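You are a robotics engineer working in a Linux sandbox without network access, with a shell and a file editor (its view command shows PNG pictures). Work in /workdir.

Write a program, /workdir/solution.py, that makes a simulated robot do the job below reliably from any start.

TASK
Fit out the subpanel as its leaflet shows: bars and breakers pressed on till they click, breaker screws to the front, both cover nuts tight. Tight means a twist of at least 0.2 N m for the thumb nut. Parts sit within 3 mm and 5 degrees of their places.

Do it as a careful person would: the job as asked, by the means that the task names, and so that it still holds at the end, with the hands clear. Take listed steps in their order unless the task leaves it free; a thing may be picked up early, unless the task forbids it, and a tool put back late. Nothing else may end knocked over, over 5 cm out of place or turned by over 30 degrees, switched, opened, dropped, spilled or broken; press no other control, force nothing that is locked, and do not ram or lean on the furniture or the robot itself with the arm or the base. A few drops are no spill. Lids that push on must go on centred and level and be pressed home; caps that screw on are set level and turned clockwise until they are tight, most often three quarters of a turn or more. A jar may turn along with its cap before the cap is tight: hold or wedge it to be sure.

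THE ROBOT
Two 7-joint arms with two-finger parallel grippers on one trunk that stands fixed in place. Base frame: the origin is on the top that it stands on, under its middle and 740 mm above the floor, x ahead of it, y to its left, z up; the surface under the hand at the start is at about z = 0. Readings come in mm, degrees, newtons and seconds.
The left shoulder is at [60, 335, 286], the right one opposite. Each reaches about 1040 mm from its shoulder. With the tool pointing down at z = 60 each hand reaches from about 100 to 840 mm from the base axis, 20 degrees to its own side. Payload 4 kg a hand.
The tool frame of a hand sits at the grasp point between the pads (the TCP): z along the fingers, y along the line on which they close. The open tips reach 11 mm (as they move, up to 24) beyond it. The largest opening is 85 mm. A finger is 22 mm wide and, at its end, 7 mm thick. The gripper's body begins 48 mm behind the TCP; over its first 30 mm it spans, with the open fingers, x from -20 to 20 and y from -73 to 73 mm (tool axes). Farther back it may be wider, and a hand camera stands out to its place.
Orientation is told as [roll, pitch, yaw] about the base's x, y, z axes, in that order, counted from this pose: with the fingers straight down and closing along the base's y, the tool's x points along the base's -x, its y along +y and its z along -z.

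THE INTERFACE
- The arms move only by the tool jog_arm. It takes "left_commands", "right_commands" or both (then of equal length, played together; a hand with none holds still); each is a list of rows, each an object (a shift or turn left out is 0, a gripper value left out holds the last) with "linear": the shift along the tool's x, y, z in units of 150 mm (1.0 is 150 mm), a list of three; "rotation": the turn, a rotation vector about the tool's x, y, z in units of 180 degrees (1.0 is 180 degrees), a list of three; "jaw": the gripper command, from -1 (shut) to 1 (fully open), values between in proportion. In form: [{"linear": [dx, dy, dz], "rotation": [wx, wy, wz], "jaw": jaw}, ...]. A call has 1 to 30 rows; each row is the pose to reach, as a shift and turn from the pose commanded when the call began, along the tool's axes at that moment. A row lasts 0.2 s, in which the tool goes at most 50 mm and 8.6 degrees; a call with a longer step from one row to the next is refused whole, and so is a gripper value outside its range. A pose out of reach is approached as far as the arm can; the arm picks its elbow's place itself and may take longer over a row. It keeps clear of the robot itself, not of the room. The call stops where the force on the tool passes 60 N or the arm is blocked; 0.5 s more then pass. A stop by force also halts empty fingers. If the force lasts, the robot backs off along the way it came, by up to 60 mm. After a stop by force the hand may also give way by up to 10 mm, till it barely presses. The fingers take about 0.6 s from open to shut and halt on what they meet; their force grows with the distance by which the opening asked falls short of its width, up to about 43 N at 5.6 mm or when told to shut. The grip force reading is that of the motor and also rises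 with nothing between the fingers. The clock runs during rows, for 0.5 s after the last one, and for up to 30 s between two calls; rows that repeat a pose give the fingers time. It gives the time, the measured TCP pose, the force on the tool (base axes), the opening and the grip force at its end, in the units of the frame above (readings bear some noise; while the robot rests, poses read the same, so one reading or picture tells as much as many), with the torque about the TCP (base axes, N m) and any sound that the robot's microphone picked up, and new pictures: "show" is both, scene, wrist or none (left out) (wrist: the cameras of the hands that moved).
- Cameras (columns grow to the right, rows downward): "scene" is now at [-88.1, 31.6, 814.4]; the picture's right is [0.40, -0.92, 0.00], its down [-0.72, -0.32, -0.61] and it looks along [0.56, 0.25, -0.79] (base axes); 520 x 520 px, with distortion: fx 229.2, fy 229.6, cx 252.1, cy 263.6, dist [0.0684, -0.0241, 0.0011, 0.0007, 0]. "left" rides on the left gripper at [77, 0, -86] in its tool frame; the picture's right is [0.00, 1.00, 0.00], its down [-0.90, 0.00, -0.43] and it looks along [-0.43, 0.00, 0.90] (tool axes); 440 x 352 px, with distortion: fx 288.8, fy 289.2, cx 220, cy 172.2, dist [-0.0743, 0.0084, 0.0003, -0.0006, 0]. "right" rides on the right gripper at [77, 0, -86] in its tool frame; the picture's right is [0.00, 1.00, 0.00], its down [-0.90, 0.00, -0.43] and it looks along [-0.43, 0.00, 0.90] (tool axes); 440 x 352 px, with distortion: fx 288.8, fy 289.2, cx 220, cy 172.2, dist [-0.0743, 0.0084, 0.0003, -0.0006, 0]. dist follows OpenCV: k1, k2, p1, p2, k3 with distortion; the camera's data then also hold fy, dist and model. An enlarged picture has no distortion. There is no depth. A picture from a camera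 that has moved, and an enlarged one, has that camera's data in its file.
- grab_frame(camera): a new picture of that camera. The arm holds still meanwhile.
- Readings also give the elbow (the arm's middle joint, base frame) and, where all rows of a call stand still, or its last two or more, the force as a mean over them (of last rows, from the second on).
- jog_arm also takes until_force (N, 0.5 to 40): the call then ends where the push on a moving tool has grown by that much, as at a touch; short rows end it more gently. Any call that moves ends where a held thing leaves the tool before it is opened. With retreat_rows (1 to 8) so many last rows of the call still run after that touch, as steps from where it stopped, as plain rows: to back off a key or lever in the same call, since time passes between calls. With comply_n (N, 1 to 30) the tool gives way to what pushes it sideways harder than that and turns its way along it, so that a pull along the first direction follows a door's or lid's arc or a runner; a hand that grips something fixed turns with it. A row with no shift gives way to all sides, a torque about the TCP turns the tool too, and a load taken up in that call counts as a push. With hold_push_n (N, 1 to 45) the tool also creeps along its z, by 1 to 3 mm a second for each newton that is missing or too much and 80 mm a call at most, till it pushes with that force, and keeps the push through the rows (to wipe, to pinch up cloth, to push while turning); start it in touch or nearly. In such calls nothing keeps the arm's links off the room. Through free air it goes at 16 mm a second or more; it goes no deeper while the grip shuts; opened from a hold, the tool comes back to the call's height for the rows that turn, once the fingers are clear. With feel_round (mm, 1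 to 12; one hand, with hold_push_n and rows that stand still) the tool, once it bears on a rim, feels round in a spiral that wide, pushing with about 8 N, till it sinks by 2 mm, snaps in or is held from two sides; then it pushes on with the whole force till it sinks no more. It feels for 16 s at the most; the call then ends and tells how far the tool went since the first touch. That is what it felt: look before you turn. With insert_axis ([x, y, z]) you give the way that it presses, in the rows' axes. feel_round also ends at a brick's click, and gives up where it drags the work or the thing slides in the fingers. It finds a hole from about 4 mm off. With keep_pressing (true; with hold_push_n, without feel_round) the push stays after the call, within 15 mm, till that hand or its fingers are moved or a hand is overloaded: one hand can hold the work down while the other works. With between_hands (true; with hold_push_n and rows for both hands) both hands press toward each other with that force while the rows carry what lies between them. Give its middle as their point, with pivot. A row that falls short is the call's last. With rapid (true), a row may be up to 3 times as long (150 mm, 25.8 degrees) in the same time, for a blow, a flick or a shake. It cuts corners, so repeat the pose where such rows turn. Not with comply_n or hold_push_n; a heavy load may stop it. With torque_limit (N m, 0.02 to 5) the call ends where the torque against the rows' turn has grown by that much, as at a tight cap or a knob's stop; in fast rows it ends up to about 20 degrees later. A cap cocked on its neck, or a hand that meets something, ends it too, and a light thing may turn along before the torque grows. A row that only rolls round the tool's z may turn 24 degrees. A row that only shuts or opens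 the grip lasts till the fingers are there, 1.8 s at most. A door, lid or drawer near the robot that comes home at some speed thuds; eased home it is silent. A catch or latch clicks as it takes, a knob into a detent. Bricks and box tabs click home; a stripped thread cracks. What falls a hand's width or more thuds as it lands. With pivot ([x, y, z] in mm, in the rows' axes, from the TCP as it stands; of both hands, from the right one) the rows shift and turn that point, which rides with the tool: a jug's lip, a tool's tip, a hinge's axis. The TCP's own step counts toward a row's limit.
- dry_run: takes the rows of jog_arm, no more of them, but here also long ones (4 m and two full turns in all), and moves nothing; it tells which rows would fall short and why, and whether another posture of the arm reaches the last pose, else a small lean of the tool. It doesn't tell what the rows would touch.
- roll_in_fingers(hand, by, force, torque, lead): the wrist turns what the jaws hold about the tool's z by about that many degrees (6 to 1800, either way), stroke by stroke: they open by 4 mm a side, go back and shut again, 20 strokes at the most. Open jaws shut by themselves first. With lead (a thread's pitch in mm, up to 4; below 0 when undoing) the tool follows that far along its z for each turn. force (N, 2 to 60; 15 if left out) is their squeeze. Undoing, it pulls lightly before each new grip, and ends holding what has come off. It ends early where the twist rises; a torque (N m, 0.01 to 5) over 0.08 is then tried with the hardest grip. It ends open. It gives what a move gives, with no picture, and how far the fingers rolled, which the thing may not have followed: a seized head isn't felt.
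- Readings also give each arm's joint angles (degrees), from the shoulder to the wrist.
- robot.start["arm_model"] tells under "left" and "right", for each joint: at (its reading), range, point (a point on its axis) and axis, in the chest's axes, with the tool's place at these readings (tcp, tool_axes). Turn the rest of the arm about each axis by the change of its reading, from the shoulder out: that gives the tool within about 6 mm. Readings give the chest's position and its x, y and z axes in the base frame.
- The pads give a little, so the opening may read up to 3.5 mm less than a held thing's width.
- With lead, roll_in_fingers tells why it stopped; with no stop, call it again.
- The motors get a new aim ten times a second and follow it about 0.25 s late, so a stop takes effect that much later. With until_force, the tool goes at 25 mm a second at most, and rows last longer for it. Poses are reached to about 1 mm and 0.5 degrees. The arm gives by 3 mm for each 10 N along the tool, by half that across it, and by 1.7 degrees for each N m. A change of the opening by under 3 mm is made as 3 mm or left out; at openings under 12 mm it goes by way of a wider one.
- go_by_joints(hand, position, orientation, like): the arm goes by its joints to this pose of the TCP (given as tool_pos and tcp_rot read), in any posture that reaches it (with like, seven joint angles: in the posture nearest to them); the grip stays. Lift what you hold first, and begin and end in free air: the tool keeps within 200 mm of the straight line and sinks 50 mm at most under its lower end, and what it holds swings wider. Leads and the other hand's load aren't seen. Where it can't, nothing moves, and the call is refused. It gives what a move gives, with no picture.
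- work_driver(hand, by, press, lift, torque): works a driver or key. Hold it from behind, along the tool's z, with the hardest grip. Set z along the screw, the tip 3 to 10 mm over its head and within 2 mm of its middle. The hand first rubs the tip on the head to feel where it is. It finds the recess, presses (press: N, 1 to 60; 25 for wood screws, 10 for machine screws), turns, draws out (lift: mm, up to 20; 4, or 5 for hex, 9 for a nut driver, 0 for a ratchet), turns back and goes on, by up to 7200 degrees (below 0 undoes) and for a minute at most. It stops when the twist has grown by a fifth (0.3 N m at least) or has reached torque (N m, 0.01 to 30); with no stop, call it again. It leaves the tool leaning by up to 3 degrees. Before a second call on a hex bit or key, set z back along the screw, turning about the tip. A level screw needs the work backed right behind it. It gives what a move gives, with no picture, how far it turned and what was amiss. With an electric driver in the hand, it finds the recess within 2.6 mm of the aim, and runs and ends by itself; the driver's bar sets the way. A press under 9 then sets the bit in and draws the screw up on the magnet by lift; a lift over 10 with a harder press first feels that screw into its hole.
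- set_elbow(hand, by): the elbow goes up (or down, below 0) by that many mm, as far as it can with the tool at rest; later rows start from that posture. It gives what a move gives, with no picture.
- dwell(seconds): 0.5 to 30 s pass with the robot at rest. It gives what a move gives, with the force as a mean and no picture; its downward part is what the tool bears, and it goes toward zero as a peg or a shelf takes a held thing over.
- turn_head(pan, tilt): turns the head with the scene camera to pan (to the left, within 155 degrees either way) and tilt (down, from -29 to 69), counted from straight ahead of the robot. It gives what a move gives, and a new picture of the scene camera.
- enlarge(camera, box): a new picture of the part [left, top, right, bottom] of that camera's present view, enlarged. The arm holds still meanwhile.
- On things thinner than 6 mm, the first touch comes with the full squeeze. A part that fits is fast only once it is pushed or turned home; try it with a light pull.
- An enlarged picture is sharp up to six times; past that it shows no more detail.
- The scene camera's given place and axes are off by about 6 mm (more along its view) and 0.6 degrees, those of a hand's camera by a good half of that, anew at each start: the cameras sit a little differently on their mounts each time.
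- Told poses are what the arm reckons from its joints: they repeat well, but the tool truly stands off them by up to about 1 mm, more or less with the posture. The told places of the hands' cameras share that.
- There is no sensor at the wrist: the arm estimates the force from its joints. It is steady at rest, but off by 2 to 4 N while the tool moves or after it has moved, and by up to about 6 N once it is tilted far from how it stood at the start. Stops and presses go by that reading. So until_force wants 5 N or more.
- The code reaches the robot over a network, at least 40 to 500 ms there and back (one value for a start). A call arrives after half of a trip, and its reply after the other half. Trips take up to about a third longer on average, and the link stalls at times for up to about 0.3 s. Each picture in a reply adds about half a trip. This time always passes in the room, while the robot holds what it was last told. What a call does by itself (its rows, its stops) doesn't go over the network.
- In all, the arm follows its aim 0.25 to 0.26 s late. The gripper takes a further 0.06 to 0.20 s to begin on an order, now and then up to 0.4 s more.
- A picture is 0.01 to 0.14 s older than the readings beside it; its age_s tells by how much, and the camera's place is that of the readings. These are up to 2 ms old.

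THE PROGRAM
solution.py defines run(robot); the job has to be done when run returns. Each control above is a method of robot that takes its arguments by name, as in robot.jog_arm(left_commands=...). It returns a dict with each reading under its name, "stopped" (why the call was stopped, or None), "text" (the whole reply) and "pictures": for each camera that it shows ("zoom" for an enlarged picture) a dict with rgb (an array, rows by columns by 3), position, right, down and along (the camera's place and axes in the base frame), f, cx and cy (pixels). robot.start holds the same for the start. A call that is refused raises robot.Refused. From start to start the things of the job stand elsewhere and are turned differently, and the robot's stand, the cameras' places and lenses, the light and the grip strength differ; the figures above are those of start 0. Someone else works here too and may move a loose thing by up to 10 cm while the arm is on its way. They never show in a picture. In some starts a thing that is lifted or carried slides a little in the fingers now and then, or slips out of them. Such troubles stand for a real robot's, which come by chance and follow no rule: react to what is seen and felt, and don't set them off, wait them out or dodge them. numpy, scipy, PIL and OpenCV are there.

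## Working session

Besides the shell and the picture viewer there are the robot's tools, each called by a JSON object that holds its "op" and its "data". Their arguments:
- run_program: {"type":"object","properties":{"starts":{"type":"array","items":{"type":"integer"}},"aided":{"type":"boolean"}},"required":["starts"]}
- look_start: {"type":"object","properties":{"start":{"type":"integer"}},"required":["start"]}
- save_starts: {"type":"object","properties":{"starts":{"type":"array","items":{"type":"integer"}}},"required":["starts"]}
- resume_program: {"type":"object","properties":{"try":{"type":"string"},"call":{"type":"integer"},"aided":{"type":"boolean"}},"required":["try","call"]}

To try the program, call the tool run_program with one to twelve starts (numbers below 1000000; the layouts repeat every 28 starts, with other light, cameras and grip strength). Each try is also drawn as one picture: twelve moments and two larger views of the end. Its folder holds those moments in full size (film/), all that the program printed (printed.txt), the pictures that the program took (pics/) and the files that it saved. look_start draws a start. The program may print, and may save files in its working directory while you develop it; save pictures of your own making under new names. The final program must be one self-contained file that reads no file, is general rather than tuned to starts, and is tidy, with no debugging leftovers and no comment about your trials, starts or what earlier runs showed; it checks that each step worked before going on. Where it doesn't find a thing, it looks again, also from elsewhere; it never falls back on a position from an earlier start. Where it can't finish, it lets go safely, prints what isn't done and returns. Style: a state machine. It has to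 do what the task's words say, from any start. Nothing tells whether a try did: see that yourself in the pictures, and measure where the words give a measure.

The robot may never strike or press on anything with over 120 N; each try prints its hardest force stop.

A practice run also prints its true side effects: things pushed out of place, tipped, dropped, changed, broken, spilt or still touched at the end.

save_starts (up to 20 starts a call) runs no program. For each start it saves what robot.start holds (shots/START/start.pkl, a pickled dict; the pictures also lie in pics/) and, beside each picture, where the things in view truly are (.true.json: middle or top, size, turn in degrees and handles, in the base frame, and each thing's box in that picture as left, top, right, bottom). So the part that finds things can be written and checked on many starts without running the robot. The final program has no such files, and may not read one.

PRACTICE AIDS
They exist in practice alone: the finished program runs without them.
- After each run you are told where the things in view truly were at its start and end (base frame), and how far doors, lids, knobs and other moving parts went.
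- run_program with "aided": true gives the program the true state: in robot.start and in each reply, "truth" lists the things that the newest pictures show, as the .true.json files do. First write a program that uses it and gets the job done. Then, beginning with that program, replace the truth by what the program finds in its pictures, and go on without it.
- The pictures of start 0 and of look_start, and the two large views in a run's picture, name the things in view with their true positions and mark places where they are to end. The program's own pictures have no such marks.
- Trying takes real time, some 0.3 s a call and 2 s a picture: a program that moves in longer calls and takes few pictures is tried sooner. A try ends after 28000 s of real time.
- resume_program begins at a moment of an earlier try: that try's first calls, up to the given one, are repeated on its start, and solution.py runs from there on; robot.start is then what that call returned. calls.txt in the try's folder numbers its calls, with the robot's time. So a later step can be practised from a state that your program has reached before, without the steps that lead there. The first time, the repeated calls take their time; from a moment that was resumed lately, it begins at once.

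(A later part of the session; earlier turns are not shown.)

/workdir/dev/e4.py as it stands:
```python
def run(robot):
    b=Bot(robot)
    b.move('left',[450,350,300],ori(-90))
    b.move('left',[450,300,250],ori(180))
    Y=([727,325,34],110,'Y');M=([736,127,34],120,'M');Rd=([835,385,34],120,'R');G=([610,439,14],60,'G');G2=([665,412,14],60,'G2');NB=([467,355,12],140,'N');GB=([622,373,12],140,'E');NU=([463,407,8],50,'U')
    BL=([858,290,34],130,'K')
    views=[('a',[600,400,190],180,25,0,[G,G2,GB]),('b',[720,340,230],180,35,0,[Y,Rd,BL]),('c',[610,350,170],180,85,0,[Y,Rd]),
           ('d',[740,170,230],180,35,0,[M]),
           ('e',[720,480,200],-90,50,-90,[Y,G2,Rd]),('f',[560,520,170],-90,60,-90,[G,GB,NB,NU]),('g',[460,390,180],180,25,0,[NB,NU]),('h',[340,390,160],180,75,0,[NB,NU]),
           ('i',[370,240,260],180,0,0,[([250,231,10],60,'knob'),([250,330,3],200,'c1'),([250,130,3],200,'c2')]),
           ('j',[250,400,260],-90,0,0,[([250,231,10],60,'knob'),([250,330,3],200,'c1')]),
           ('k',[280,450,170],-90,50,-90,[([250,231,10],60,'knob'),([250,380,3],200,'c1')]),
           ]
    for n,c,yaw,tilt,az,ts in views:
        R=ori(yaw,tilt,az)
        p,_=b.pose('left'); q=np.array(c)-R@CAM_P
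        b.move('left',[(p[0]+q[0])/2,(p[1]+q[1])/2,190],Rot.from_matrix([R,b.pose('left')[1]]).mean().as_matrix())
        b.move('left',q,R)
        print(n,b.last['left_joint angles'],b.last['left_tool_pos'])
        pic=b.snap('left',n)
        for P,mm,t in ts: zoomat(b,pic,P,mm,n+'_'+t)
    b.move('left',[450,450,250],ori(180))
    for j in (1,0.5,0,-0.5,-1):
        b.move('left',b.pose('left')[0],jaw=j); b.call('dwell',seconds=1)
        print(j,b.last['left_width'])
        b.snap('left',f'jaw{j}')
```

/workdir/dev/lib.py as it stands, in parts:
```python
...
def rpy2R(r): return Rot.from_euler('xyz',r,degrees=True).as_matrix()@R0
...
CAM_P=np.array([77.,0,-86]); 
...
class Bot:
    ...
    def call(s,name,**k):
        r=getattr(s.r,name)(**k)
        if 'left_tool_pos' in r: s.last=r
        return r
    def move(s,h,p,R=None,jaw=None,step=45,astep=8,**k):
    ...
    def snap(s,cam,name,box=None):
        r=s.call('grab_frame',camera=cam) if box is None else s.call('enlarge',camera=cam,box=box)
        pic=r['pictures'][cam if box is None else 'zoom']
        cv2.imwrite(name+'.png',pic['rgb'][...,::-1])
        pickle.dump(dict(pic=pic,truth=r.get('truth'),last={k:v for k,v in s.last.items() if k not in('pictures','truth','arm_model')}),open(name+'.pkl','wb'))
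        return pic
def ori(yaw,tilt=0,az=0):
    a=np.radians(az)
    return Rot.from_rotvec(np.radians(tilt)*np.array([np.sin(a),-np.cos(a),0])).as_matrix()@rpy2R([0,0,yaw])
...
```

```bash
cd /workdir
cat > dev/vis.py <<'E'
import cv2
import numpy as np
from scipy.optimize import least_squares
from scipy.spatial.transform import Rotation


# ---------------------------------------------------------------- poses (4 x 4, mm)

def pose(at=(0, 0, 0), turn=(0, 0, 0)):
    """Pose from a place and a rotation vector in degrees, or a rotation matrix."""
    T = np.eye(4)
    turn = np.asarray(turn, float)
    T[:3, :3] = turn if turn.ndim == 2 else cv2.Rodrigues(np.radians(turn))[0]
    T[:3, 3] = at
    return T


def flat(x, y, yaw, z=0.0):
    return pose((x, y, z), (0, 0, yaw))


def inv(T):
    return pose(-T[:3, :3].T @ T[:3, 3], T[:3, :3].T)


def apply(T, points):
    return np.asarray(points, float) @ T[:3, :3].T + T[:3, 3]


def turn_of(T):
    return np.degrees(Rotation.from_matrix(T[:3, :3]).as_rotvec())


def yaw_of(T):
    return np.degrees(np.arctan2(T[1, 0], T[0, 0]))


def unit(v):
    return v / (np.linalg.norm(v, axis=-1, keepdims=True) + 1e-12)


def wrap(angle, period=360.0):
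    return (angle + period / 2) % period - period / 2


# ---------------------------------------------------------------- shapes

UNKNOWN = (np.nan,) * 3


class Shape:
    """A rigid thing made of coloured blocks and upright cylinders, with points along their edges."""

    def __init__(self):
        self.low, self.high = np.zeros((0, 3)), np.zeros((0, 3))
        self.colour, self.round = np.zeros((0, 3)), np.zeros(0, bool)
        self.points, self.along = np.zeros((0, 3)), np.zeros((0, 3))

    def _solid(self, low, high, colour, is_round):
        self.low, self.high = np.vstack([self.low, low]), np.vstack([self.high, high])
        self.colour, self.round = np.vstack([self.colour, colour]), np.append(self.round, is_round)

    def _edge(self, points, along):
        self.points = np.vstack([self.points, points])
        self.along = np.vstack([self.along, np.broadcast_to(along, points.shape)])

    def block(self, xs, ys, zs, colour, step=2.5, edges='all'):
        """edges: 'all', 'top' or None, for those that are tracked."""
        span = np.array([sorted(xs), sorted(ys), sorted(zs)], float)
        self._solid(span[:, 0], span[:, 1], colour, False)
        for axis in {'all': (0, 1, 2), 'top': (0, 1), None: ()}[edges]:
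            count = int(round((span[axis, 1] - span[axis, 0]) / step + 0.013))
            a, b = [k for k in range(3) if k != axis]
            for i, j in ((0, 1), (1, 1), (0, 0), (1, 0))[:2 if edges == 'top' else 4]:
                points = np.zeros((count, 3))
                points[:, axis] = np.interp(np.arange(count) + 0.5, (0, max(count, 1)), span[axis])
                points[:, a], points[:, b] = span[a, i], span[b, j]
                self._edge(points, np.eye(3)[axis])

    def label(self, xs, ys, z, colour, step=2.5):
        self.block(xs, ys, (z - 0.02, z), colour, step, 'top')

    def disc(self, x, y, radius, zs, colour, count=16):
        self._solid((x - radius, y - radius, zs[0]), (x + radius, y + radius, zs[1]), colour, True)
        a = np.arange(count) * 2 * np.pi / max(count, 1)
        self._edge(np.c_[x + radius * np.cos(a), y + radius * np.sin(a), 0 * a + zs[1]],
                   np.c_[-np.sin(a), np.cos(a), 0 * a])

    def cast(self, origin, rays):
        """Distance, colour and surface normal where rays from one origin first meet the shape."""
        rays = np.where(np.abs(rays) < 1e-9, 1e-9, rays)
        a, b = (self.low - origin) / rays[:, None], (self.high - origin) / rays[:, None]
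        enter, leave = np.minimum(a, b), np.maximum(a, b)
        if self.round.any():
            off = origin[:2] - (self.low + self.high)[self.round, :2] / 2
            radius = (self.high - self.low)[self.round, 0] / 2
            square = (rays[:, :2] ** 2).sum(1)[:, None]
            mid = -(rays[:, :2] @ off.T) / square
            half = mid ** 2 - ((off ** 2).sum(1) - radius ** 2) / square
            half = np.where(half > 0, np.sqrt(np.abs(half)), -1.0)
            enter[:, self.round, :2] = (mid - half)[..., None]
            leave[:, self.round, :2] = (mid + half)[..., None]
        near = enter.max(2)
        near[(near > leave.min(2)) | (near < 0)] = np.inf
        rows, first = np.arange(len(rays)), near.argmin(1)
        normal = -np.eye(3)[enter[rows, first].argmax(1)] * np.sign(rays)
        return near[rows, first], self.colour[first], normal


def cast(things, origin, rays):
    """Distance and expected colour along rays into a scene of (shape, pose) pairs on the table."""
    distance = np.where(rays[:, 2] < -1e-3, -origin[2] / np.minimum(rays[:, 2], -1e-3), 1e4)
    colour = np.tile(np.array(TABLE, float), (len(rays), 1))
    for shape, T in things:
        start, local = apply(inv(T), origin), rays @ T[:3, :3]
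        a, b = ((corner - start) / (local + 1e-12) for corner in (shape.low.min(0), shape.high.max(0)))
        near = np.flatnonzero(np.minimum(a, b).max(1) <= np.maximum(a, b).min(1) + 1e-6)
        if len(near):
            d, c, n = shape.cast(start, local[near])
            hit = d < distance[near]
            distance[near[hit]] = d[hit]
            colour[near[hit]] = c[hit] * (0.58 + 0.42 * np.clip(n[hit] @ T[2, :3], 0, 1))[:, None]
    return distance, colour


# ---------------------------------------------------------------- pictures

class View:
    """A picture without distortion, and the pose of the camera that took it."""

    def __init__(self, picture, mount=np.eye(4)):
        self.focal, self.centre = picture['f'], np.array([picture['cx'], picture['cy']]) + PIXEL_SHIFT
        rgb = picture['rgb']
        if picture.get('dist') is not None:
            K = np.array([[self.focal, 0, self.centre[0]], [0, picture['fy'], self.centre[1]], [0, 0, 1]])
            square = K.copy()
            square[1, 1] = self.focal
            rgb = cv2.undistort(rgb, K, np.asarray(picture['dist'], float), None, square)
        self.rgb = rgb.astype(np.float32)
        self.size = np.array(rgb.shape[1::-1])
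        u, _, vt = np.linalg.svd(np.array([picture['right'], picture['down'], picture['along']]).T)
        self.told = pose(picture['position'], u @ vt)
        self.set_mount(mount)

    def set_mount(self, mount):
        self.pose = self.told @ mount
        self.origin = self.pose[:3, 3]

    def project(self, points):
        local = (np.asarray(points, float) - self.origin) @ self.pose[:3, :3]
        return self.centre + self.focal * local[..., :2] / np.maximum(local[..., 2:], 1e-3)

    def rays(self, pixels):
        xy = (np.asarray(pixels, float) - self.centre) / self.focal
        return unit(np.concatenate([xy, np.ones_like(xy[..., :1])], -1) @ self.pose[:3, :3].T)

    def on_level(self, pixels, z):
        rays = self.rays(pixels)
        return self.origin + rays * (z - self.origin[2]) / rays[..., 2:]

    def shows(self, pixels, margin=2):
        return ((pixels > margin) & (pixels < self.size - 1 - margin)).all(-1)

    def sample(self, pixels):
        grid = pixels.reshape(len(pixels), -1, 2).astype(np.float32)
        colours = cv2.remap(self.rgb, grid, None, cv2.INTER_LINEAR, borderMode=cv2.BORDER_REPLICATE)
        return colours.reshape(pixels.shape[:-1] + (3,))


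PIXEL_SHIFT = -0.5


class Edges:
    """The edge points of a shape that a view should show, each with the step in colour expected across it."""

    def __init__(self, view, shape, T, others):
        points = apply(T, shape.points)
        pixels = view.project(points)
        index = np.flatnonzero(view.shows(pixels, 4))
        points, pixels = points[index], pixels[index]
        along = view.project(points + 0.1 * shape.along[index] @ T[:3, :3].T) - pixels
        across = unit(along)[:, ::-1] * (1, -1)
        distance = np.linalg.norm(points - view.origin, axis=1)
        scale = view.focal / np.maximum((points - view.origin) @ view.pose[:3, 2], 1.0)
        aside = across * np.maximum(0.6 * scale, 1.2)[:, None]
        d, c = cast([(shape, T)] + others, view.origin, view.rays(np.vstack([pixels, pixels - aside, pixels + aside])))
        d, (_, before, after) = d[:len(index)], c.reshape(3, -1, 3)
        step = np.nan_to_num(after - before)
        keep = (d > distance - 0.5) & (np.linalg.norm(step, axis=1) > 14)
        keep &= np.linalg.norm(along, axis=1) > 0.025 * scale
        self.view, self.index = view, index[keep]
        self.points = shape.points[self.index]
        self.across, self.scale, self.step = across[keep], scale[keep], unit(step[keep])

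    def find(self, T, reach):
        """Looks for each edge within reach (mm) of where the pose puts it."""
        pixels = self.view.project(apply(T, self.points))
        half = int(np.clip(reach * np.median(self.scale), 2, 40)) + 2
        offsets = np.arange(-half, half + 1)
        line = pixels[:, None] + offsets[:, None] * self.across[:, None]
        along = (self.across[:, ::-1] * (1, -1) * np.clip(0.3 * self.scale, 0.5, 1.5)[:, None])[:, None]
        profile = sum(self.view.sample(line + k * along) for k in (-2, -1, 0, 1, 2)) / 5
        profile = (profile * self.step[:, None]).sum(2)
        slope = cv2.GaussianBlur(np.gradient(profile, axis=1), (5, 1), 0.9)
        peak = (slope[:, 1:-1] >= slope[:, :-2]) & (slope[:, 1:-1] > slope[:, 2:]) & self.view.shows(line[:, 1:-1], 1)
        near = np.exp(-0.5 * (offsets[1:-1] / half) ** 2 * 2.5)
        rows, best = np.arange(len(pixels)), (np.sqrt(np.abs(slope[:, 1:-1])) * (slope[:, 1:-1] > 0) * peak * near).argmax(1) + 1
        a, b, c = slope[rows, best - 1], slope[rows, best], slope[rows, best + 1]
        shift = offsets[best] + np.clip(0.5 * (a - c) / np.minimum(a - 2 * b + c, -1e-6), -1, 1)
        self.found = pixels + shift[:, None] * self.across
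        self.weight = np.clip((b - 1.5) / 8, 0, 1) * peak[rows, best - 1]

    def misses(self, T, points=None):
        """How far (mm) each edge was found from where the pose puts it."""
        pixels = self.view.project(apply(T, self.points if points is None else points))
        return ((pixels - self.found) * self.across).sum(1) / self.scale
E
cat > dev/shapes_p.py <<'E'
from vis import *
import vis
vis.TABLE=TABLE=(120,120,125)
BLACK=(70,70,76);STEEL=(140,150,162);WHITE=(225,225,228);BRASS=(205,175,90);RAIL=(90,92,92);COPPER=(215,145,100)
COL=dict(k=(62,64,72),r=(205,70,72),y=(215,200,75),w=(222,222,225),b=(65,120,205),g=(165,172,188))
BOX=dict(L=165,W=90,t=2.5,H=56,floor=3,nx=110,nw=13.3,nb=29,sy=-8,sz=15,pitch=19,sqx=8.1,sqy=7,strip0=0.2,strip1=-29.6,stripx=132.8,cu0=-31.3,cu1=-53.5,cux=133.3,
 railx=137,lf0=21,lf1=16.5,lb0=-59,lb1=-63,lipz=22,st0=-33.6,st1=-51,stz=25,stw=0.75,f0=14.5,f1=7,fz=22,fw=.75,py=53,pc=65,pd=41.5,pr=6,pz=22.7,pinr=2,pinz=30.5,sx=147,sy2=45.5,hz=58,tz=70,tr=2.3,labx=28,laby=7)
def box(p):
    s=Shape(); g=type('g',(),p)
    wall=(170,182,195)
    s.block((-g.L,g.L),(-g.W,g.W),(0,g.floor),STEEL,edges=None)
    s.block((-g.L,g.L),(-g.W,g.t-g.W),(0,g.H),wall,5)
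    s.block((-g.L,g.L),(g.W-g.t,g.W),(0,g.nb),wall,3)
    xs=[-g.L,-g.nx-g.nw,-g.nx+g.nw,-g.nw,g.nw,g.nx-g.nw,g.nx+g.nw,g.L]
    for a,b in zip(xs[::2],xs[1::2]): s.block((a,b),(g.W-g.t,g.W),(g.nb,g.H),wall,2.1)
    for k in (-1,1):
        s.block((k*g.L,k*(g.L-g.t)),(-g.W,g.W),(0,g.H),wall,5)
        s.disc(k*g.sx,g.sy2,4.5,(0,g.hz),(190,198,210),0)
        s.disc(k*g.sx,g.sy2,g.tr,(0,g.tz),(235,238,245),12)
        for j in (-1,1):
            s.disc(k*g.pc+j*g.pd,g.py,g.pr,(0,g.pz),(105,107,108),24)
            s.disc(k*g.pc+j*g.pd,g.py,g.pinr,(0,g.pinz),(125,127,128),12)
        s.label((k*g.pc-g.labx,k*g.pc+g.labx),(g.py-g.laby,g.py+g.laby),g.floor+.05,WHITE)
    s.block((-g.railx,g.railx),(g.lb1,g.lf0),(0,g.sz-0.1),RAIL,5)
    s.block((-g.railx,g.railx),(g.lf1,g.lf0),(0,g.lipz),RAIL,5,'top')
    s.block((-g.railx,g.railx),(g.lb1,g.lb0),(0,g.lipz),RAIL,5,'top')
    s.label((-g.stripx,g.stripx),(g.strip1,g.strip0),g.sz-.05,WHITE,4)
    s.label((-g.cux,g.cux),(g.cu1,g.cu0),g.sz-.05,COPPER,4)
    for i,c in enumerate('kkrryywbwybbyg'):
        x=(6.5-i)*g.pitch
        if c!='w': s.label((x-g.sqx,x+g.sqx),(g.sy-g.sqy,g.sy+g.sqy),g.sz,COL[c],4)
        s.block((x-g.stw,x+g.stw),(g.st1,g.st0),(g.sz,g.stz),COPPER,4)
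        s.block((x-g.fw,x+g.fw),(g.f1,g.f0),(g.sz,g.fz),RAIL,3)
    return s
BRK=dict(bx=9,by=37.5,bz=38.5,cx=8.8,c0=22,c1=-22,cz=57.5,lx=7.8,l0=19.5,l1=6.5,wx=4.6,w0=1,w1=-19.5,tx=3.5,t0=-2,t1=-9,tz=67,sy=30,sr=4,sz=39.5,half=9.5)
def breaker(p,c='y',poles=1):
    s=Shape(); g=type('g',(),p); e=g.half*(poles-1)
    s.block((-g.bx-e,g.bx+e),(-g.by,g.by),(0,g.bz),BLACK)
    s.block((-g.cx-e,g.cx+e),(g.c1,g.c0),(g.bz,g.cz),(95,97,97) if c=='k' else COL[c],2.1)
    s.label((-g.lx-e,g.lx+e),(g.l1,g.l0),g.cz+.05,WHITE,2.1)
    if c!='g':
      for x in ([0] if poles==1 else [-g.half,g.half]):
        s.label((x-g.wx,x+g.wx),(g.w1,g.w0),g.cz+.05,BLACK,2.1)
        s.block((x-g.tx,x+g.tx),(g.t1,g.t0),(g.cz,g.tz),BLACK,2.1)
        s.disc(x,g.sy,g.sr,(g.bz,g.sz),BRASS,12)
    return s
GRO=dict(x=16,y=6.5,z=27,gx=12.8,gy=1.8)
def grommet(p):
    s=Shape(); g=type('g',(),p); c=(80,80,88)
    s.block((-g.gx,g.gx),(-g.gy,g.gy),(0,g.z),c,1.3)
    for k in (-1,1): s.block((-g.x,g.x),(k*g.gy,k*g.y),(0,g.z),c,1.3)
    return s
BAR=dict(x=55,y=7.5,z=13,mx=49,my=4.6,mz=21,sr=3.2,sp=12,sz=21.6)
def bar(p,c='n'):
    s=Shape(); g=type('g',(),p)
    s.block((-g.x,g.x),(-g.y,g.y),(0,g.z),(215,217,218) if c=='n' else (65,150,95))
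    s.block((-g.mx,g.mx),(-g.my,g.my),(g.z,g.mz),(185,190,205) if c=='n' else BRASS)
    for i in range(8): s.disc((i-3.5)*g.sp,0,g.sr,(g.mz,g.sz),(205,208,218),12)
    return s
NUT=dict(r=12,z=16,h=3)
def nut(p):
    s=Shape(); g=type('g',(),p)
    s.disc(0,0,g.r,(0,g.z),BRASS,36); s.disc(0,0,g.h,(0,g.z+.05),(30,20,10),16)
    return s
COV=dict(L=166,W=91,z=2,wx=134,w0=2,w1=-44,lx=133,l0=-49,l1=-84,hx=147,hy=45.5,hr=3.5,ky=35,kx=0,kr=10,kz=24,kn=14,kr2=6,a0=110,a1=32,b0=45,b1=72)
def cover(p):
    s=Shape(); g=type('g',(),p); c=(170,180,192)
    s.block((-g.L,g.L),(g.w0,g.W),(0,g.z),c,4.1,'top'); s.block((-g.L,g.L),(-g.W,g.w1),(0,g.z),c,4.1,'top')
    for k in (-1,1):
        s.block((k*g.L,k*g.wx),(g.w1,g.w0),(0,g.z),c,4.1,'top')
        s.disc(k*g.hx,g.hy,g.hr,(0,g.z+.05),(90,90,95),12)
    s.label((-g.lx,g.lx),(g.l1,g.l0),g.z+.05,WHITE,4.1)
    s.label((g.a1,g.a0),(g.b0,g.b1),g.z+.05,(220,180,50),4.1)
    s.disc(g.kx,g.ky,g.kr2,(0,g.kn),RAIL,0); s.disc(g.kx,g.ky,g.kr,(g.kn,g.kz),RAIL,24)
    return s
E
cat > dev/dimfit.py <<'E'
from shapes_p import *
import pickle,glob,sys
from lib import rpy2R
HE=np.array([2.77,0.99,-3.3,0.123,0.381,0.092])
def load(f,he=HE):
    d=pickle.load(open(f,'rb')); v=View(d['pic'],pose(he[:3],he[3:])); v.name=f.split('/')[-1][:-4]; v.d=d
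    l=d['last']; T=pose(l['left_tool_pos'],rpy2R(l['left_tcp_rot'])); w=l['left_width']/2
    s=Shape(); tip=24.3-0.94*(57.15-np.sqrt(57.15**2-(w-4.9)**2))
    for k in (-1,1):
        s.block((-13,13),(k*(w-2),k*(w+9)),(tip-40,tip+2),UNKNOWN,edges=None)
        s.block((-20,20),(k*(w-3),k*(w+35)),(tip-75,tip-33),UNKNOWN,edges=None)
    v.hand=(s,T); return v
def draw(v,es,T,pts=None,k=2):
    im=cv2.resize(v.rgb.clip(0,255).astype(np.uint8),None,fx=k,fy=k,interpolation=cv2.INTER_CUBIC)
    px=v.project(apply(T,es.points if pts is None else pts)); m=es.misses(T,pts)
    for p,w,e in zip(px,es.weight,m):
        c=(0,255,0) if (w>0 and abs(e)<0.3) else (255,0,0) if w>0 else (255,0,255)
        cv2.circle(im,tuple(np.int32(((p+.5)*k-.5)*8)),8,c,-1,cv2.LINE_AA,3)
    return im[...,::-1]
def fitdims(items,p,free,fit_he=False,per_view=(0.4,0.1),reaches=(3,2,1.2,.8,.6,.5),psig=3,he=HE,zsig=0.3,verbose=True):
    # items: list of dict(make,T,views,others)
    p=dict(p); p0=dict(p); nv=sum(len(i['views']) for i in items)
    groups={}
    for it in items:
        for v in it['views']: groups.setdefault(tuple(np.round(v.told[:3,3]/2)),len(groups)); v.g=groups[tuple(np.round(v.told[:3,3]/2))]
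    n1=len(free); n2=n1+4*len(items); x=np.zeros(n2+6+6*len(groups))
    def Tof(x,i): q=x[n1+4*i:n1+4*i+4]; return items[i]['T']@flat(q[0],q[1],q[2],q[3])
    def setv(x,v):
        h=he+x[n2:n2+6]*fit_he; q=x[n2+6+6*v.g:][:6]; v.set_mount(pose(h[:3],h[3:])@pose(q[:3],q[3:]))
    for reach in reaches:
        pc=dict(p0); pc.update({k:p0[k]+x[j] for j,k in enumerate(free)})
        E=[]
        for i,it in enumerate(items):
            s=it['make'](pc); D=np.zeros((n1,)+s.points.shape)
            for j,k in enumerate(free):
                for h in (1e-4,-1e-4):
                    q=dict(pc); q[k]+=h; P=it['make'](q).points
                    if P.shape==s.points.shape: D[j]=(P-s.points)/h; break
            for v in it['views']:
                setv(x,v); e=Edges(v,s,Tof(x,i),[v.hand]+it.get('others',[]))
                if len(e.index)<5: continue
                e.find(Tof(x,i),reach); e.D=D[:,e.index]; e.i=i; E.append(e)
        xb=x.copy()
        def res(x):
            r=[]
            for e in E:
                setv(x,e.view); r.append(e.misses(Tof(x,e.i),e.points+np.tensordot((x-xb)[:n1],e.D,1)))
            return np.concatenate(r)
        w0=np.concatenate([e.weight for e in E])
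        pr=np.r_[np.ones(n1)/psig,np.tile([.02,.02,.02,1/zsig],len(items)),[.2]*3+[1]*3,np.tile([1/per_view[0]]*3+[1/per_view[1]]*3,len(groups))]
        r=res(x); J=np.stack([(res(x+1e-3*np.eye(len(x))[j])-r)/1e-3 for j in range(len(x))],1); dx=0*x
        for k in range(8):
            w=w0/(1+((r+J@dx)/(reach*0.3))**2)**2/0.3**2
            A=J.T@(J*w[:,None])+np.diag(pr**2); dx=-np.linalg.solve(A,J.T@(w*r)+pr**2*x)
        x=x+dx
    r=res(x); C=np.sqrt(np.diag(np.linalg.inv(A)))
    for j,k in enumerate(free): p[k]=round(p0[k]+x[j],2)
    if verbose:
        print(', '.join(f'{k}={p[k]}'+(f'(?{C[j]:.1f})' if C[j]>.15 else '') for j,k in enumerate(free)))
        print('he',np.round(he+x[n2:n2+6]*fit_he,3),'med',np.median(np.abs(r[w0>0])),'inl',np.mean((np.abs(r)<.3)&(w0>0)))
        for i in range(len(items)): T=Tof(x,i); print(np.round(T[:3,3],2),round(yaw_of(T),2))
        print('views',np.round(x[n2+6:].reshape(-1,6).std(0),3))
    ims={}
    for e in E: ims[f'{e.view.name}_{e.i}']=draw(e.view,e,Tof(x,e.i),e.points+np.tensordot((x-xb)[:n1],e.D,1))
    return p,ims
def save(ims,names,cols,out='../tmp/a.png'):
    a=[cv2.resize(ims[n],(880,704)) for n in names]
    while len(a)%cols: a.append(a[0]*0)
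    cv2.imwrite(out,np.vstack([np.hstack(a[k:k+cols]) for k in range(0,len(a),cols)]))
if __name__=='__main__':
    vs=[load(f) for f in sorted(glob.glob('../runs/005_start0/??.pkl'))]+[load(f'../runs/006_start0/{n}.pkl') for n in ('e_G2','f_G','f_N','f_E','f_U','e_Y')]
    p,ims=fitdims([dict(make=box,T=flat(549.05,213.75,0),views=vs)],BOX,[k for k in BOX if k not in('W','hz')],fit_he=True,reaches=(2.5,1.5,1,.7,.5))
    save(ims,['c0_0','f3_0','e_G2_0','h1_0'],2)
E
cd dev; time python3 dimfit.py
```

```text
L=165.03, t=2.67, H=55.87(?0.3), floor=4.4(?0.3), nx=110.13, nw=13.17, nb=27.79(?0.3), sy=-8.47, sz=14.57(?0.3), pitch=19.07, sqx=8.45, sqy=7.23, strip0=0.15, strip1=-30.16, stripx=133.71, cu0=-31.97, cu1=-54.17, cux=134.23, railx=137.93, lf0=20.77, lf1=16.22, lb0=-60.34, lb1=-64.4, lipz=21.63(?0.3), st0=-34.31, st1=-51.75, stz=24.06(?0.3), stw=0.87, f0=12.89, f1=6.15, fz=24.12(?0.3), fw=0.83, py=53.04, pc=65.06, pd=42.06, pr=6.94, pz=22.1(?0.3), pinr=1.73, pinz=31.09(?0.3), sx=147.19, sy2=45.11, tz=69.39(?0.3), tr=2.01, labx=28.1, laby=7.07
he [ 3.486 -0.128 -3.643 -0.008  0.19   0.193] med 0.06756394530776116 inl 0.7923137828125951
[5.4944e+02 2.1418e+02 1.0000e-02] -0.1
views [0.147 0.168 0.206 0.042 0.061 0.032]
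real	0m15.509s
user	0m15.737s
sys	0m0.638s
```

View /workdir/tmp/a.png

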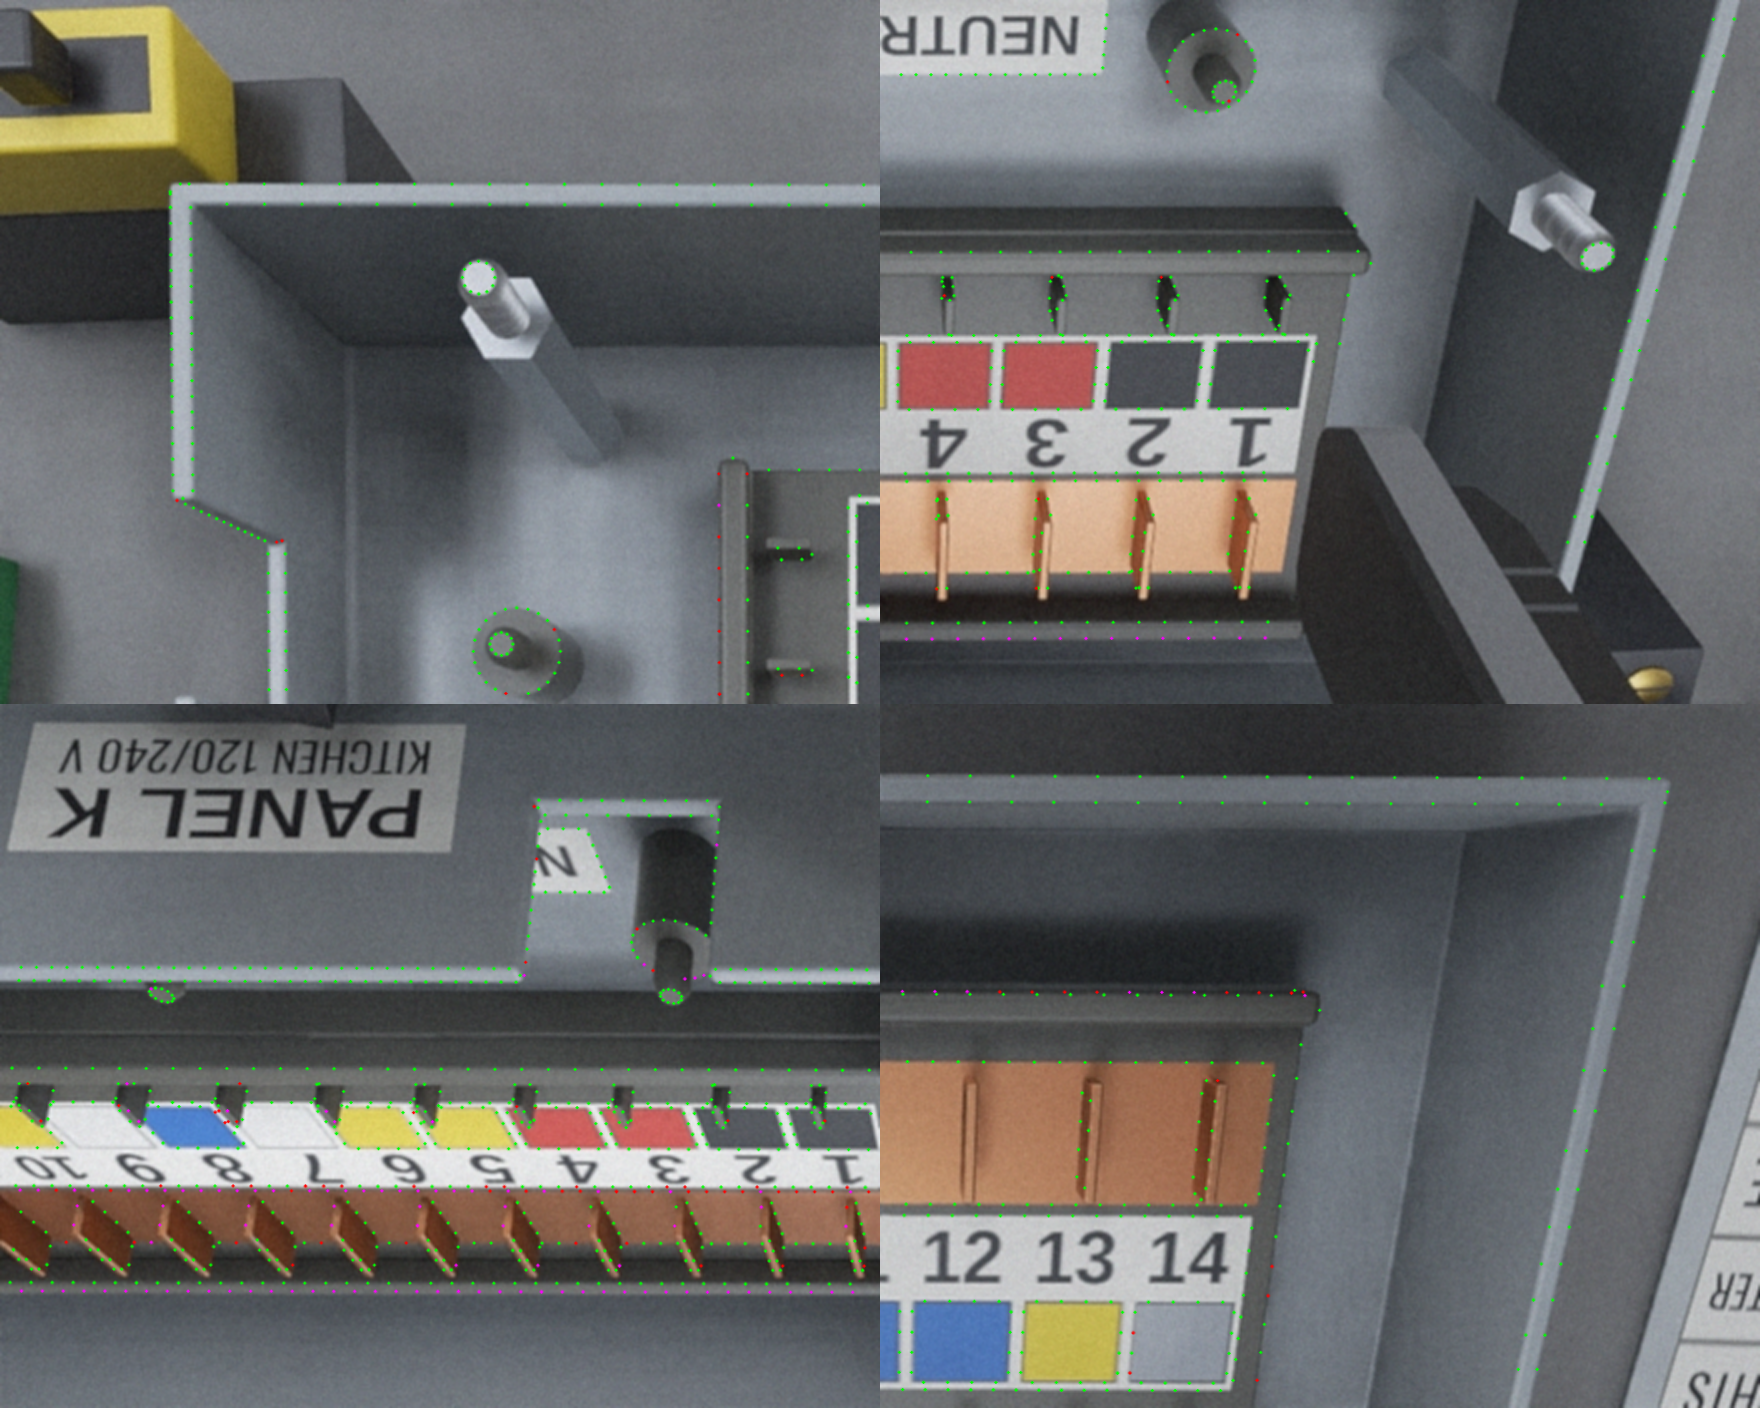

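```bash
cd /workdir/dev; cat >> shapes_p.py <<'E'
BOX.update(L=165,t=2.6,H=56,floor=4.4,nx=110,nw=13.2,nb=28,sy=-8.45,sz=14.55,pitch=19.05,sqx=8.45,sqy=7.25,strip0=0.15,strip1=-30.15,stripx=133.6,cu0=-32,cu1=-54.1,cux=134.2,railx=137.9,lf0=20.5,lf1=16.25,lb0=-60.25,lb1=-64.4,lipz=21.7,st0=-34.3,st1=-51.7,stz=24,stw=.85,f0=12.9,f1=6.15,fz=24,fw=.85,py=53,pc=65,pd=42,pr=7,pz=22,pinr=1.75,pinz=31,sx=147,sy2=45,tz=69.4,tr=2,hz=56)
E
cat > df2.py <<'E'
from dimfit import *
he=np.array([3.486,-0.128,-3.643,-0.008,0.19,0.193])
L=lambda *ns:[load((f'../runs/006_start0/{n}.pkl' if not n.startswith('5') else f'../runs/005_start0/{n[1:]}.pkl'),he) for n in ns]
bx=[(box(BOX),flat(549.44,214.18,-.1))]
ims={}
p,i=fitdims([dict(make=breaker,T=flat(726,325,2),views=L('b_Y','c_Y','e_Y','e_R','f_G','5c0','5f1'),others=bx),
 dict(make=lambda p:breaker(p,'r',2),T=flat(834,385,14),views=L('b_R','c_R')),
 dict(make=lambda p:breaker(p,'k',2),T=flat(735,127,3),views=L('d_M','e_Y','e_R','5c1'),others=bx),
 dict(make=lambda p:breaker(p,'b',1),T=flat(798,250,6),views=L('b_K','e_Y','e_R'),others=bx)],BRK,list(BRK),he=he); ims.update(i)
p,i=fitdims([dict(make=grommet,T=flat(609.5,439,11),views=L('a_G','a_E','5a0','5i2')),dict(make=grommet,T=flat(664,412,-2),views=L('a_G2','a_E','5a0')),dict(make=grommet,T=flat(609.5,326,-14),views=L('a_E','5c2','5d0','5f0','5f1','5g1'),others=bx)],GRO,list(GRO),he=he); ims.update(i)
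p,i=fitdims([dict(make=lambda p:bar(p,'e'),T=flat(621.5,373,-5),views=L('a_E','5a0','5d0','5i2','5h2'),others=bx),dict(make=bar,T=flat(466.5,355,4),views=L('g_N','5e1','5e0','5f0','5d2','5b0','5b2'),others=bx)],BAR,list(BAR),he=he,reaches=(3,3,2,1.2,.8,.5)); ims.update(i)
p,i=fitdims([dict(make=nut,T=flat(463,407,0),views=L('g_U','5d2','5a2','5h3','5h2'))],NUT,list(NUT),he=he); ims.update({k+'n':v for k,v in i.items()})
p,i=fitdims([dict(make=cover,T=flat(249,231,88),views=L('i','j','k','i_knob','i_c1','i_c2','j_knob','j_c1','k_knob'))],COV,list(COV),he=he,reaches=(8,6,5,4,3,2,1.2,.8,.5),psig=6); ims.update(i)
save(ims,['c_Y_0','a_E_0','5e1_1','i_c1_0','5d2_0n','j_0'],3)
im=cv2.imread('../tmp/a.png');cv2.imwrite('../tmp/a.png',cv2.resize(im,None,fx=.7,fy=.7,interpolation=cv2.INTER_AREA))
E
time python3 df2.py
```

```text
bx=9.08, by=37.38, bz=40.3, cx=9.07, c0=21.9, c1=-21.98, cz=58.03, lx=7.85, l0=19.62, l1=6.4, wx=5.0, w0=1.01, w1=-19.07, tx=3.73, t0=-2.22, t1=-8.8, tz=66.58, sy=30.1, sr=4.14, sz=40.64, half=9.56
he [ 3.486 -0.128 -3.643 -0.008  0.19   0.193] med 0.08625545305052869 inl 0.7450188476036618
[ 7.2676e+02  3.2415e+02 -9.0000e-02] 2.12
[8.3494e+02 3.8388e+02 9.0000e-02] 14.39
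[ 7.3509e+02  1.2564e+02 -2.1000e-01] 3.19
[7.9816e+02 2.4911e+02 2.8000e-01] 5.61
views [0.108 0.121 0.171 0.03  0.037 0.051]
x=15.91, y=6.43, z=27.11, gx=12.53, gy=2.07
he [ 3.486 -0.128 -3.643 -0.008  0.19   0.193] med 0.04684816902996562 inl 0.8389012620638456
[6.0941e+02 4.3873e+02 1.7000e-01] 10.96
[6.6484e+02 4.1135e+02 1.0000e-02] -1.94
[ 6.0894e+02  3.2506e+02 -7.0000e-02] -13.71
views [0.069 0.085 0.141 0.038 0.061 0.006]
x=55.16, y=7.65, z=13.22, mx=47.91, my=4.4, mz=22.16, sr=3.2(?3.0), sp=12.0(?3.0), sz=21.6(?3.0)
he [ 3.486 -0.128 -3.643 -0.008  0.19   0.193] med 0.10617864726021507 inl 0.7083888149134487
[6.2119e+02 3.7212e+02 8.0000e-02] -5.41
[4.6629e+02 3.5441e+02 5.0000e-02] 3.53
views [0.215 0.1   0.121 0.026 0.053 0.021]
r=11.83, z=16.19(?1.0), h=3.03
he [ 3.486 -0.128 -3.643 -0.008  0.19   0.193] med 0.10169117190707716 inl 0.7555555555555555
[462.67 406.29   0.  ] 0.0
views [0.062 0.047 0.021 0.012 0.016 0.006]
L=166.12(?0.3), W=91.0(?0.2), z=2.32(?0.6), wx=135.41(?0.3), w0=1.77, w1=-45.84, lx=132.6(?0.3), l0=-51.67, l1=-84.1(?0.2), hx=147.15(?0.3), hy=45.03, hr=3.9, ky=28.05, kx=0.06, kr=10.73, kz=23.24(?0.6), kn=14.0(?6.0), kr2=6.0(?6.0), a0=113.87(?0.2), a1=30.25, b0=42.41, b1=68.18
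he [ 3.486 -0.128 -3.643 -0.008  0.19   0.193] med 0.07329284595495923 inl 0.9182414192055535
[248.1  230.72  -0.  ] 88.23
views [0.03  0.021 0.138 0.022 0.062 0.035]Traceback (most recent call last):
  File "/workdir/dev/df2.py", line 14, in <module>
    save(ims,['c_Y_0','a_E_0','5e1_1','i_c1_0','5d2_0n','j_0'],3)
    ~~~~^^^^^^^^^^^^^^^^^^^^^^^^^^^^^^^^^^^^^^^^^^^^^^^^^^^^^^^^^
  File "/workdir/dev/dimfit.py", line 67, in save
    a=[cv2.resize(ims[n],(880,704)) for n in names]
                  ~~~^^^
KeyError: '5e1_1'

real	0m5.522s
user	0m8.297s
sys	0m0.156s
```

View /workdir/tmp/a.png

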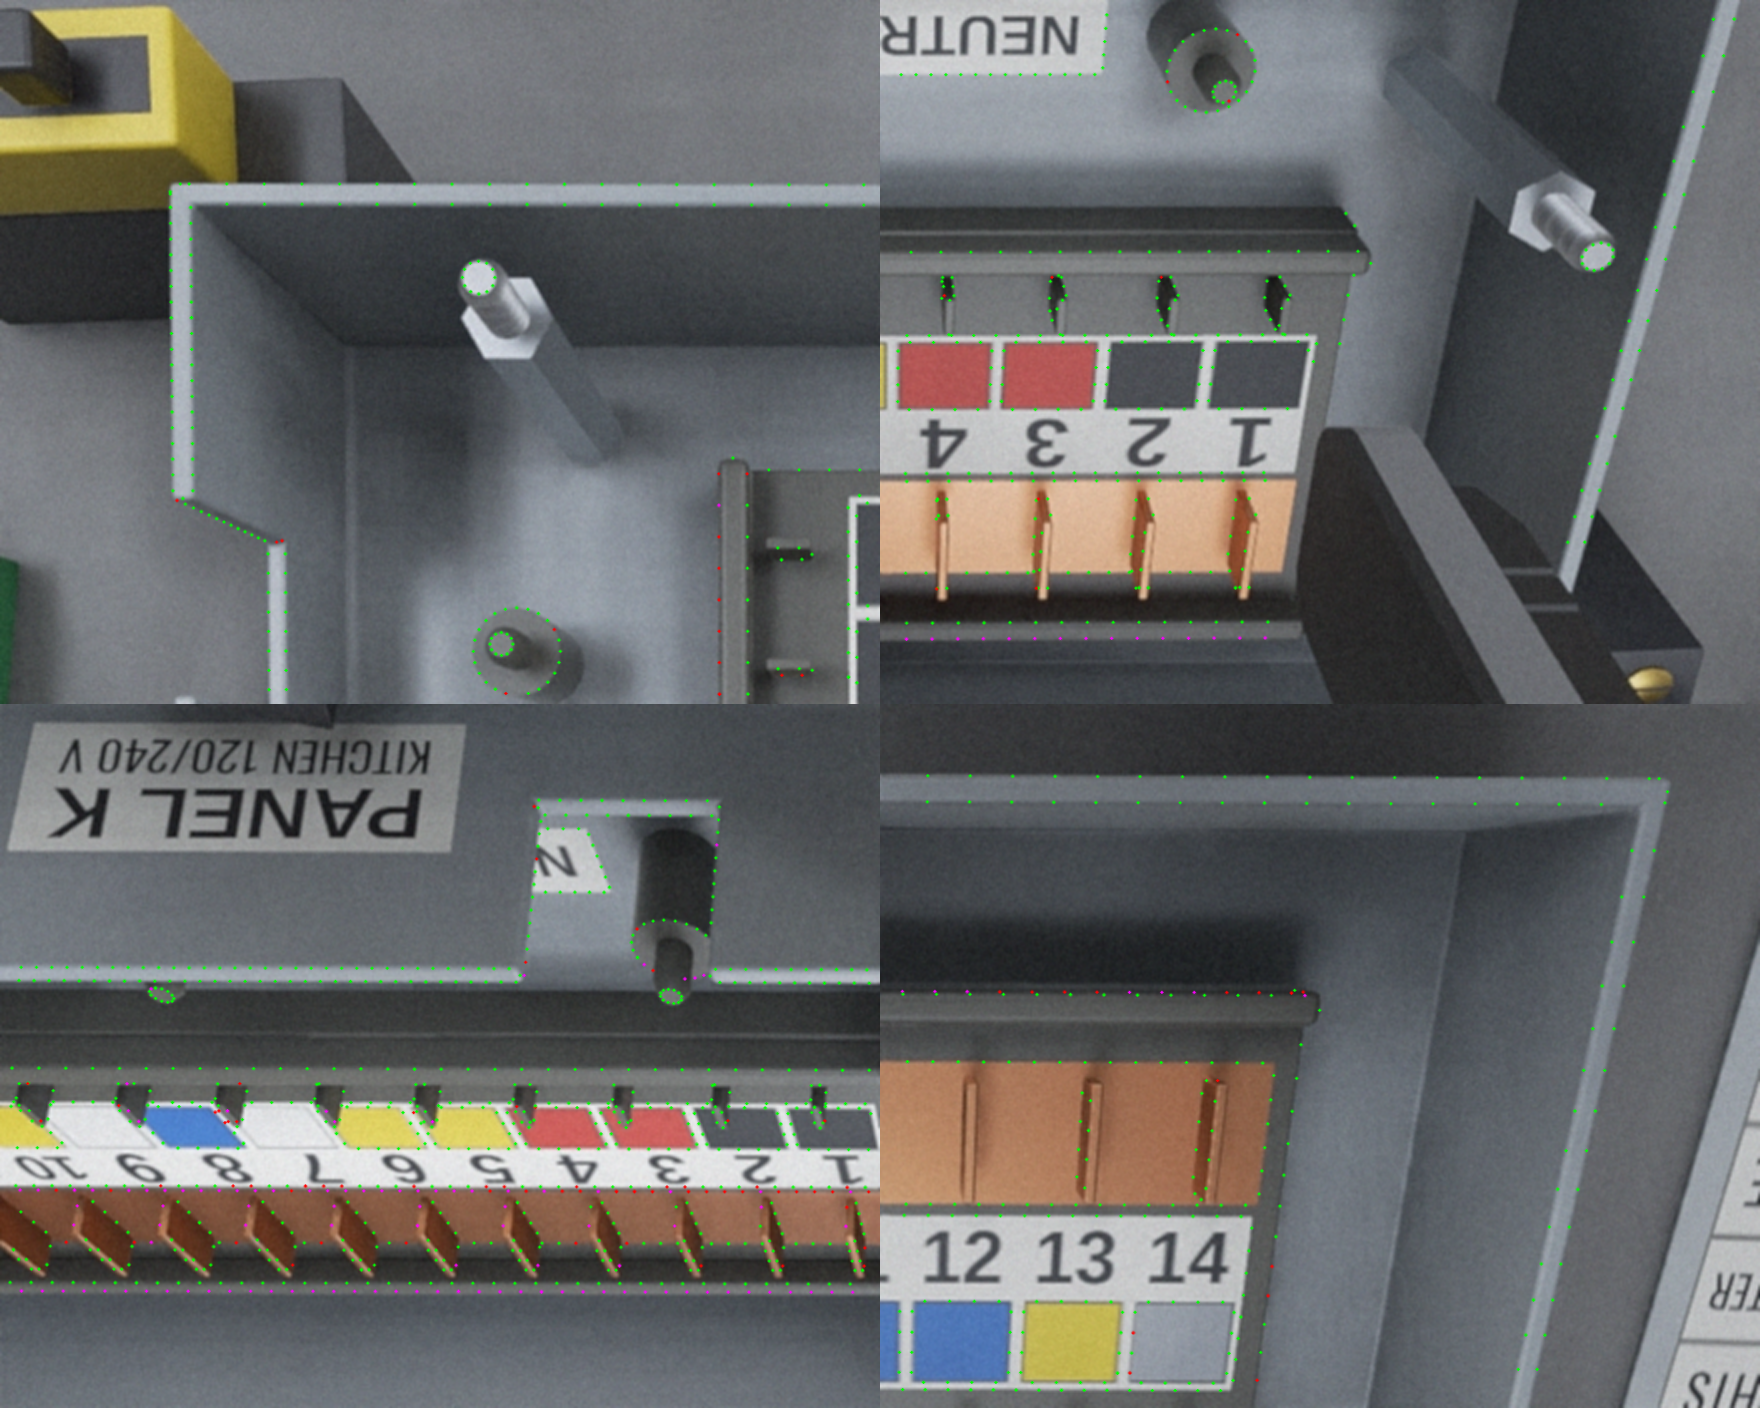

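```bash
cd /workdir; cat >> dev/shapes_p.py <<'E'
BRK.update(bx=9.1,by=37.45,bz=40.1,cx=9.1,c0=21.95,c1=-21.95,cz=58,lx=7.85,l0=19.6,l1=6.4,wx=5,w0=1,w1=-19.05,tx=3.7,t0=-2.2,t1=-8.8,tz=66.6,sy=30.1,sr=4.1,sz=40.6,half=9.53)
GRO.update(x=15.95,y=6.45,z=27,gx=12.5,gy=2.05)
BAR.update(x=55.1,y=7.6,z=13.1,mx=47.9,my=4.4,mz=22.1,sz=22.5)
NUT.update(r=11.85,z=16,h=3)
COV.update(L=166,W=91,z=2.3,wx=135.4,w0=1.8,w1=-45.8,lx=132.6,l0=-51.7,l1=-84.1,hx=147,hy=45,hr=3.9,ky=28,kx=0,kr=10.75,kz=23.5,a0=113.9,a1=30.2,b0=42.4,b1=68.2)
E
cat > dev/e5.py <<'E'
def run(robot):
    b=Bot(robot)
    p,_=b.pose('right'); b.move('right',[p[0],p[1],420]); b.move('right',[380,-330,420])
    views=[('c0',[520,340,280],-90,0,0,1),('s0',[440,260,380],180,0,0,1),('s1',[440,290,350],180,25.4,0,1),('s2',[640,290,350],180,25.4,0,1),('s3',[840,270,340],180,25.4,0,1),
           ('c1',[500,215,290],180,45,0,0),('c2',[620,215,240],180,0,0,0),('c3',[530,150,280],90,0,0,0)]
    for n,c,yaw,tilt,az,z in views:
        R=ori(yaw,tilt,az)
        b.move('left',np.array(c)-R@CAM_P,R)
        b.snap('left',n)
        if n[0]=='s':
            b.snap('left',n+'a',[10,0,230,220]); b.snap('left',n+'b',[210,0,430,220])
        else: b.snap('left',n+'z',[70,0,370,240])
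E
cat dev/lib.py dev/e5.py > solution.py
```

```text
(no output)
```

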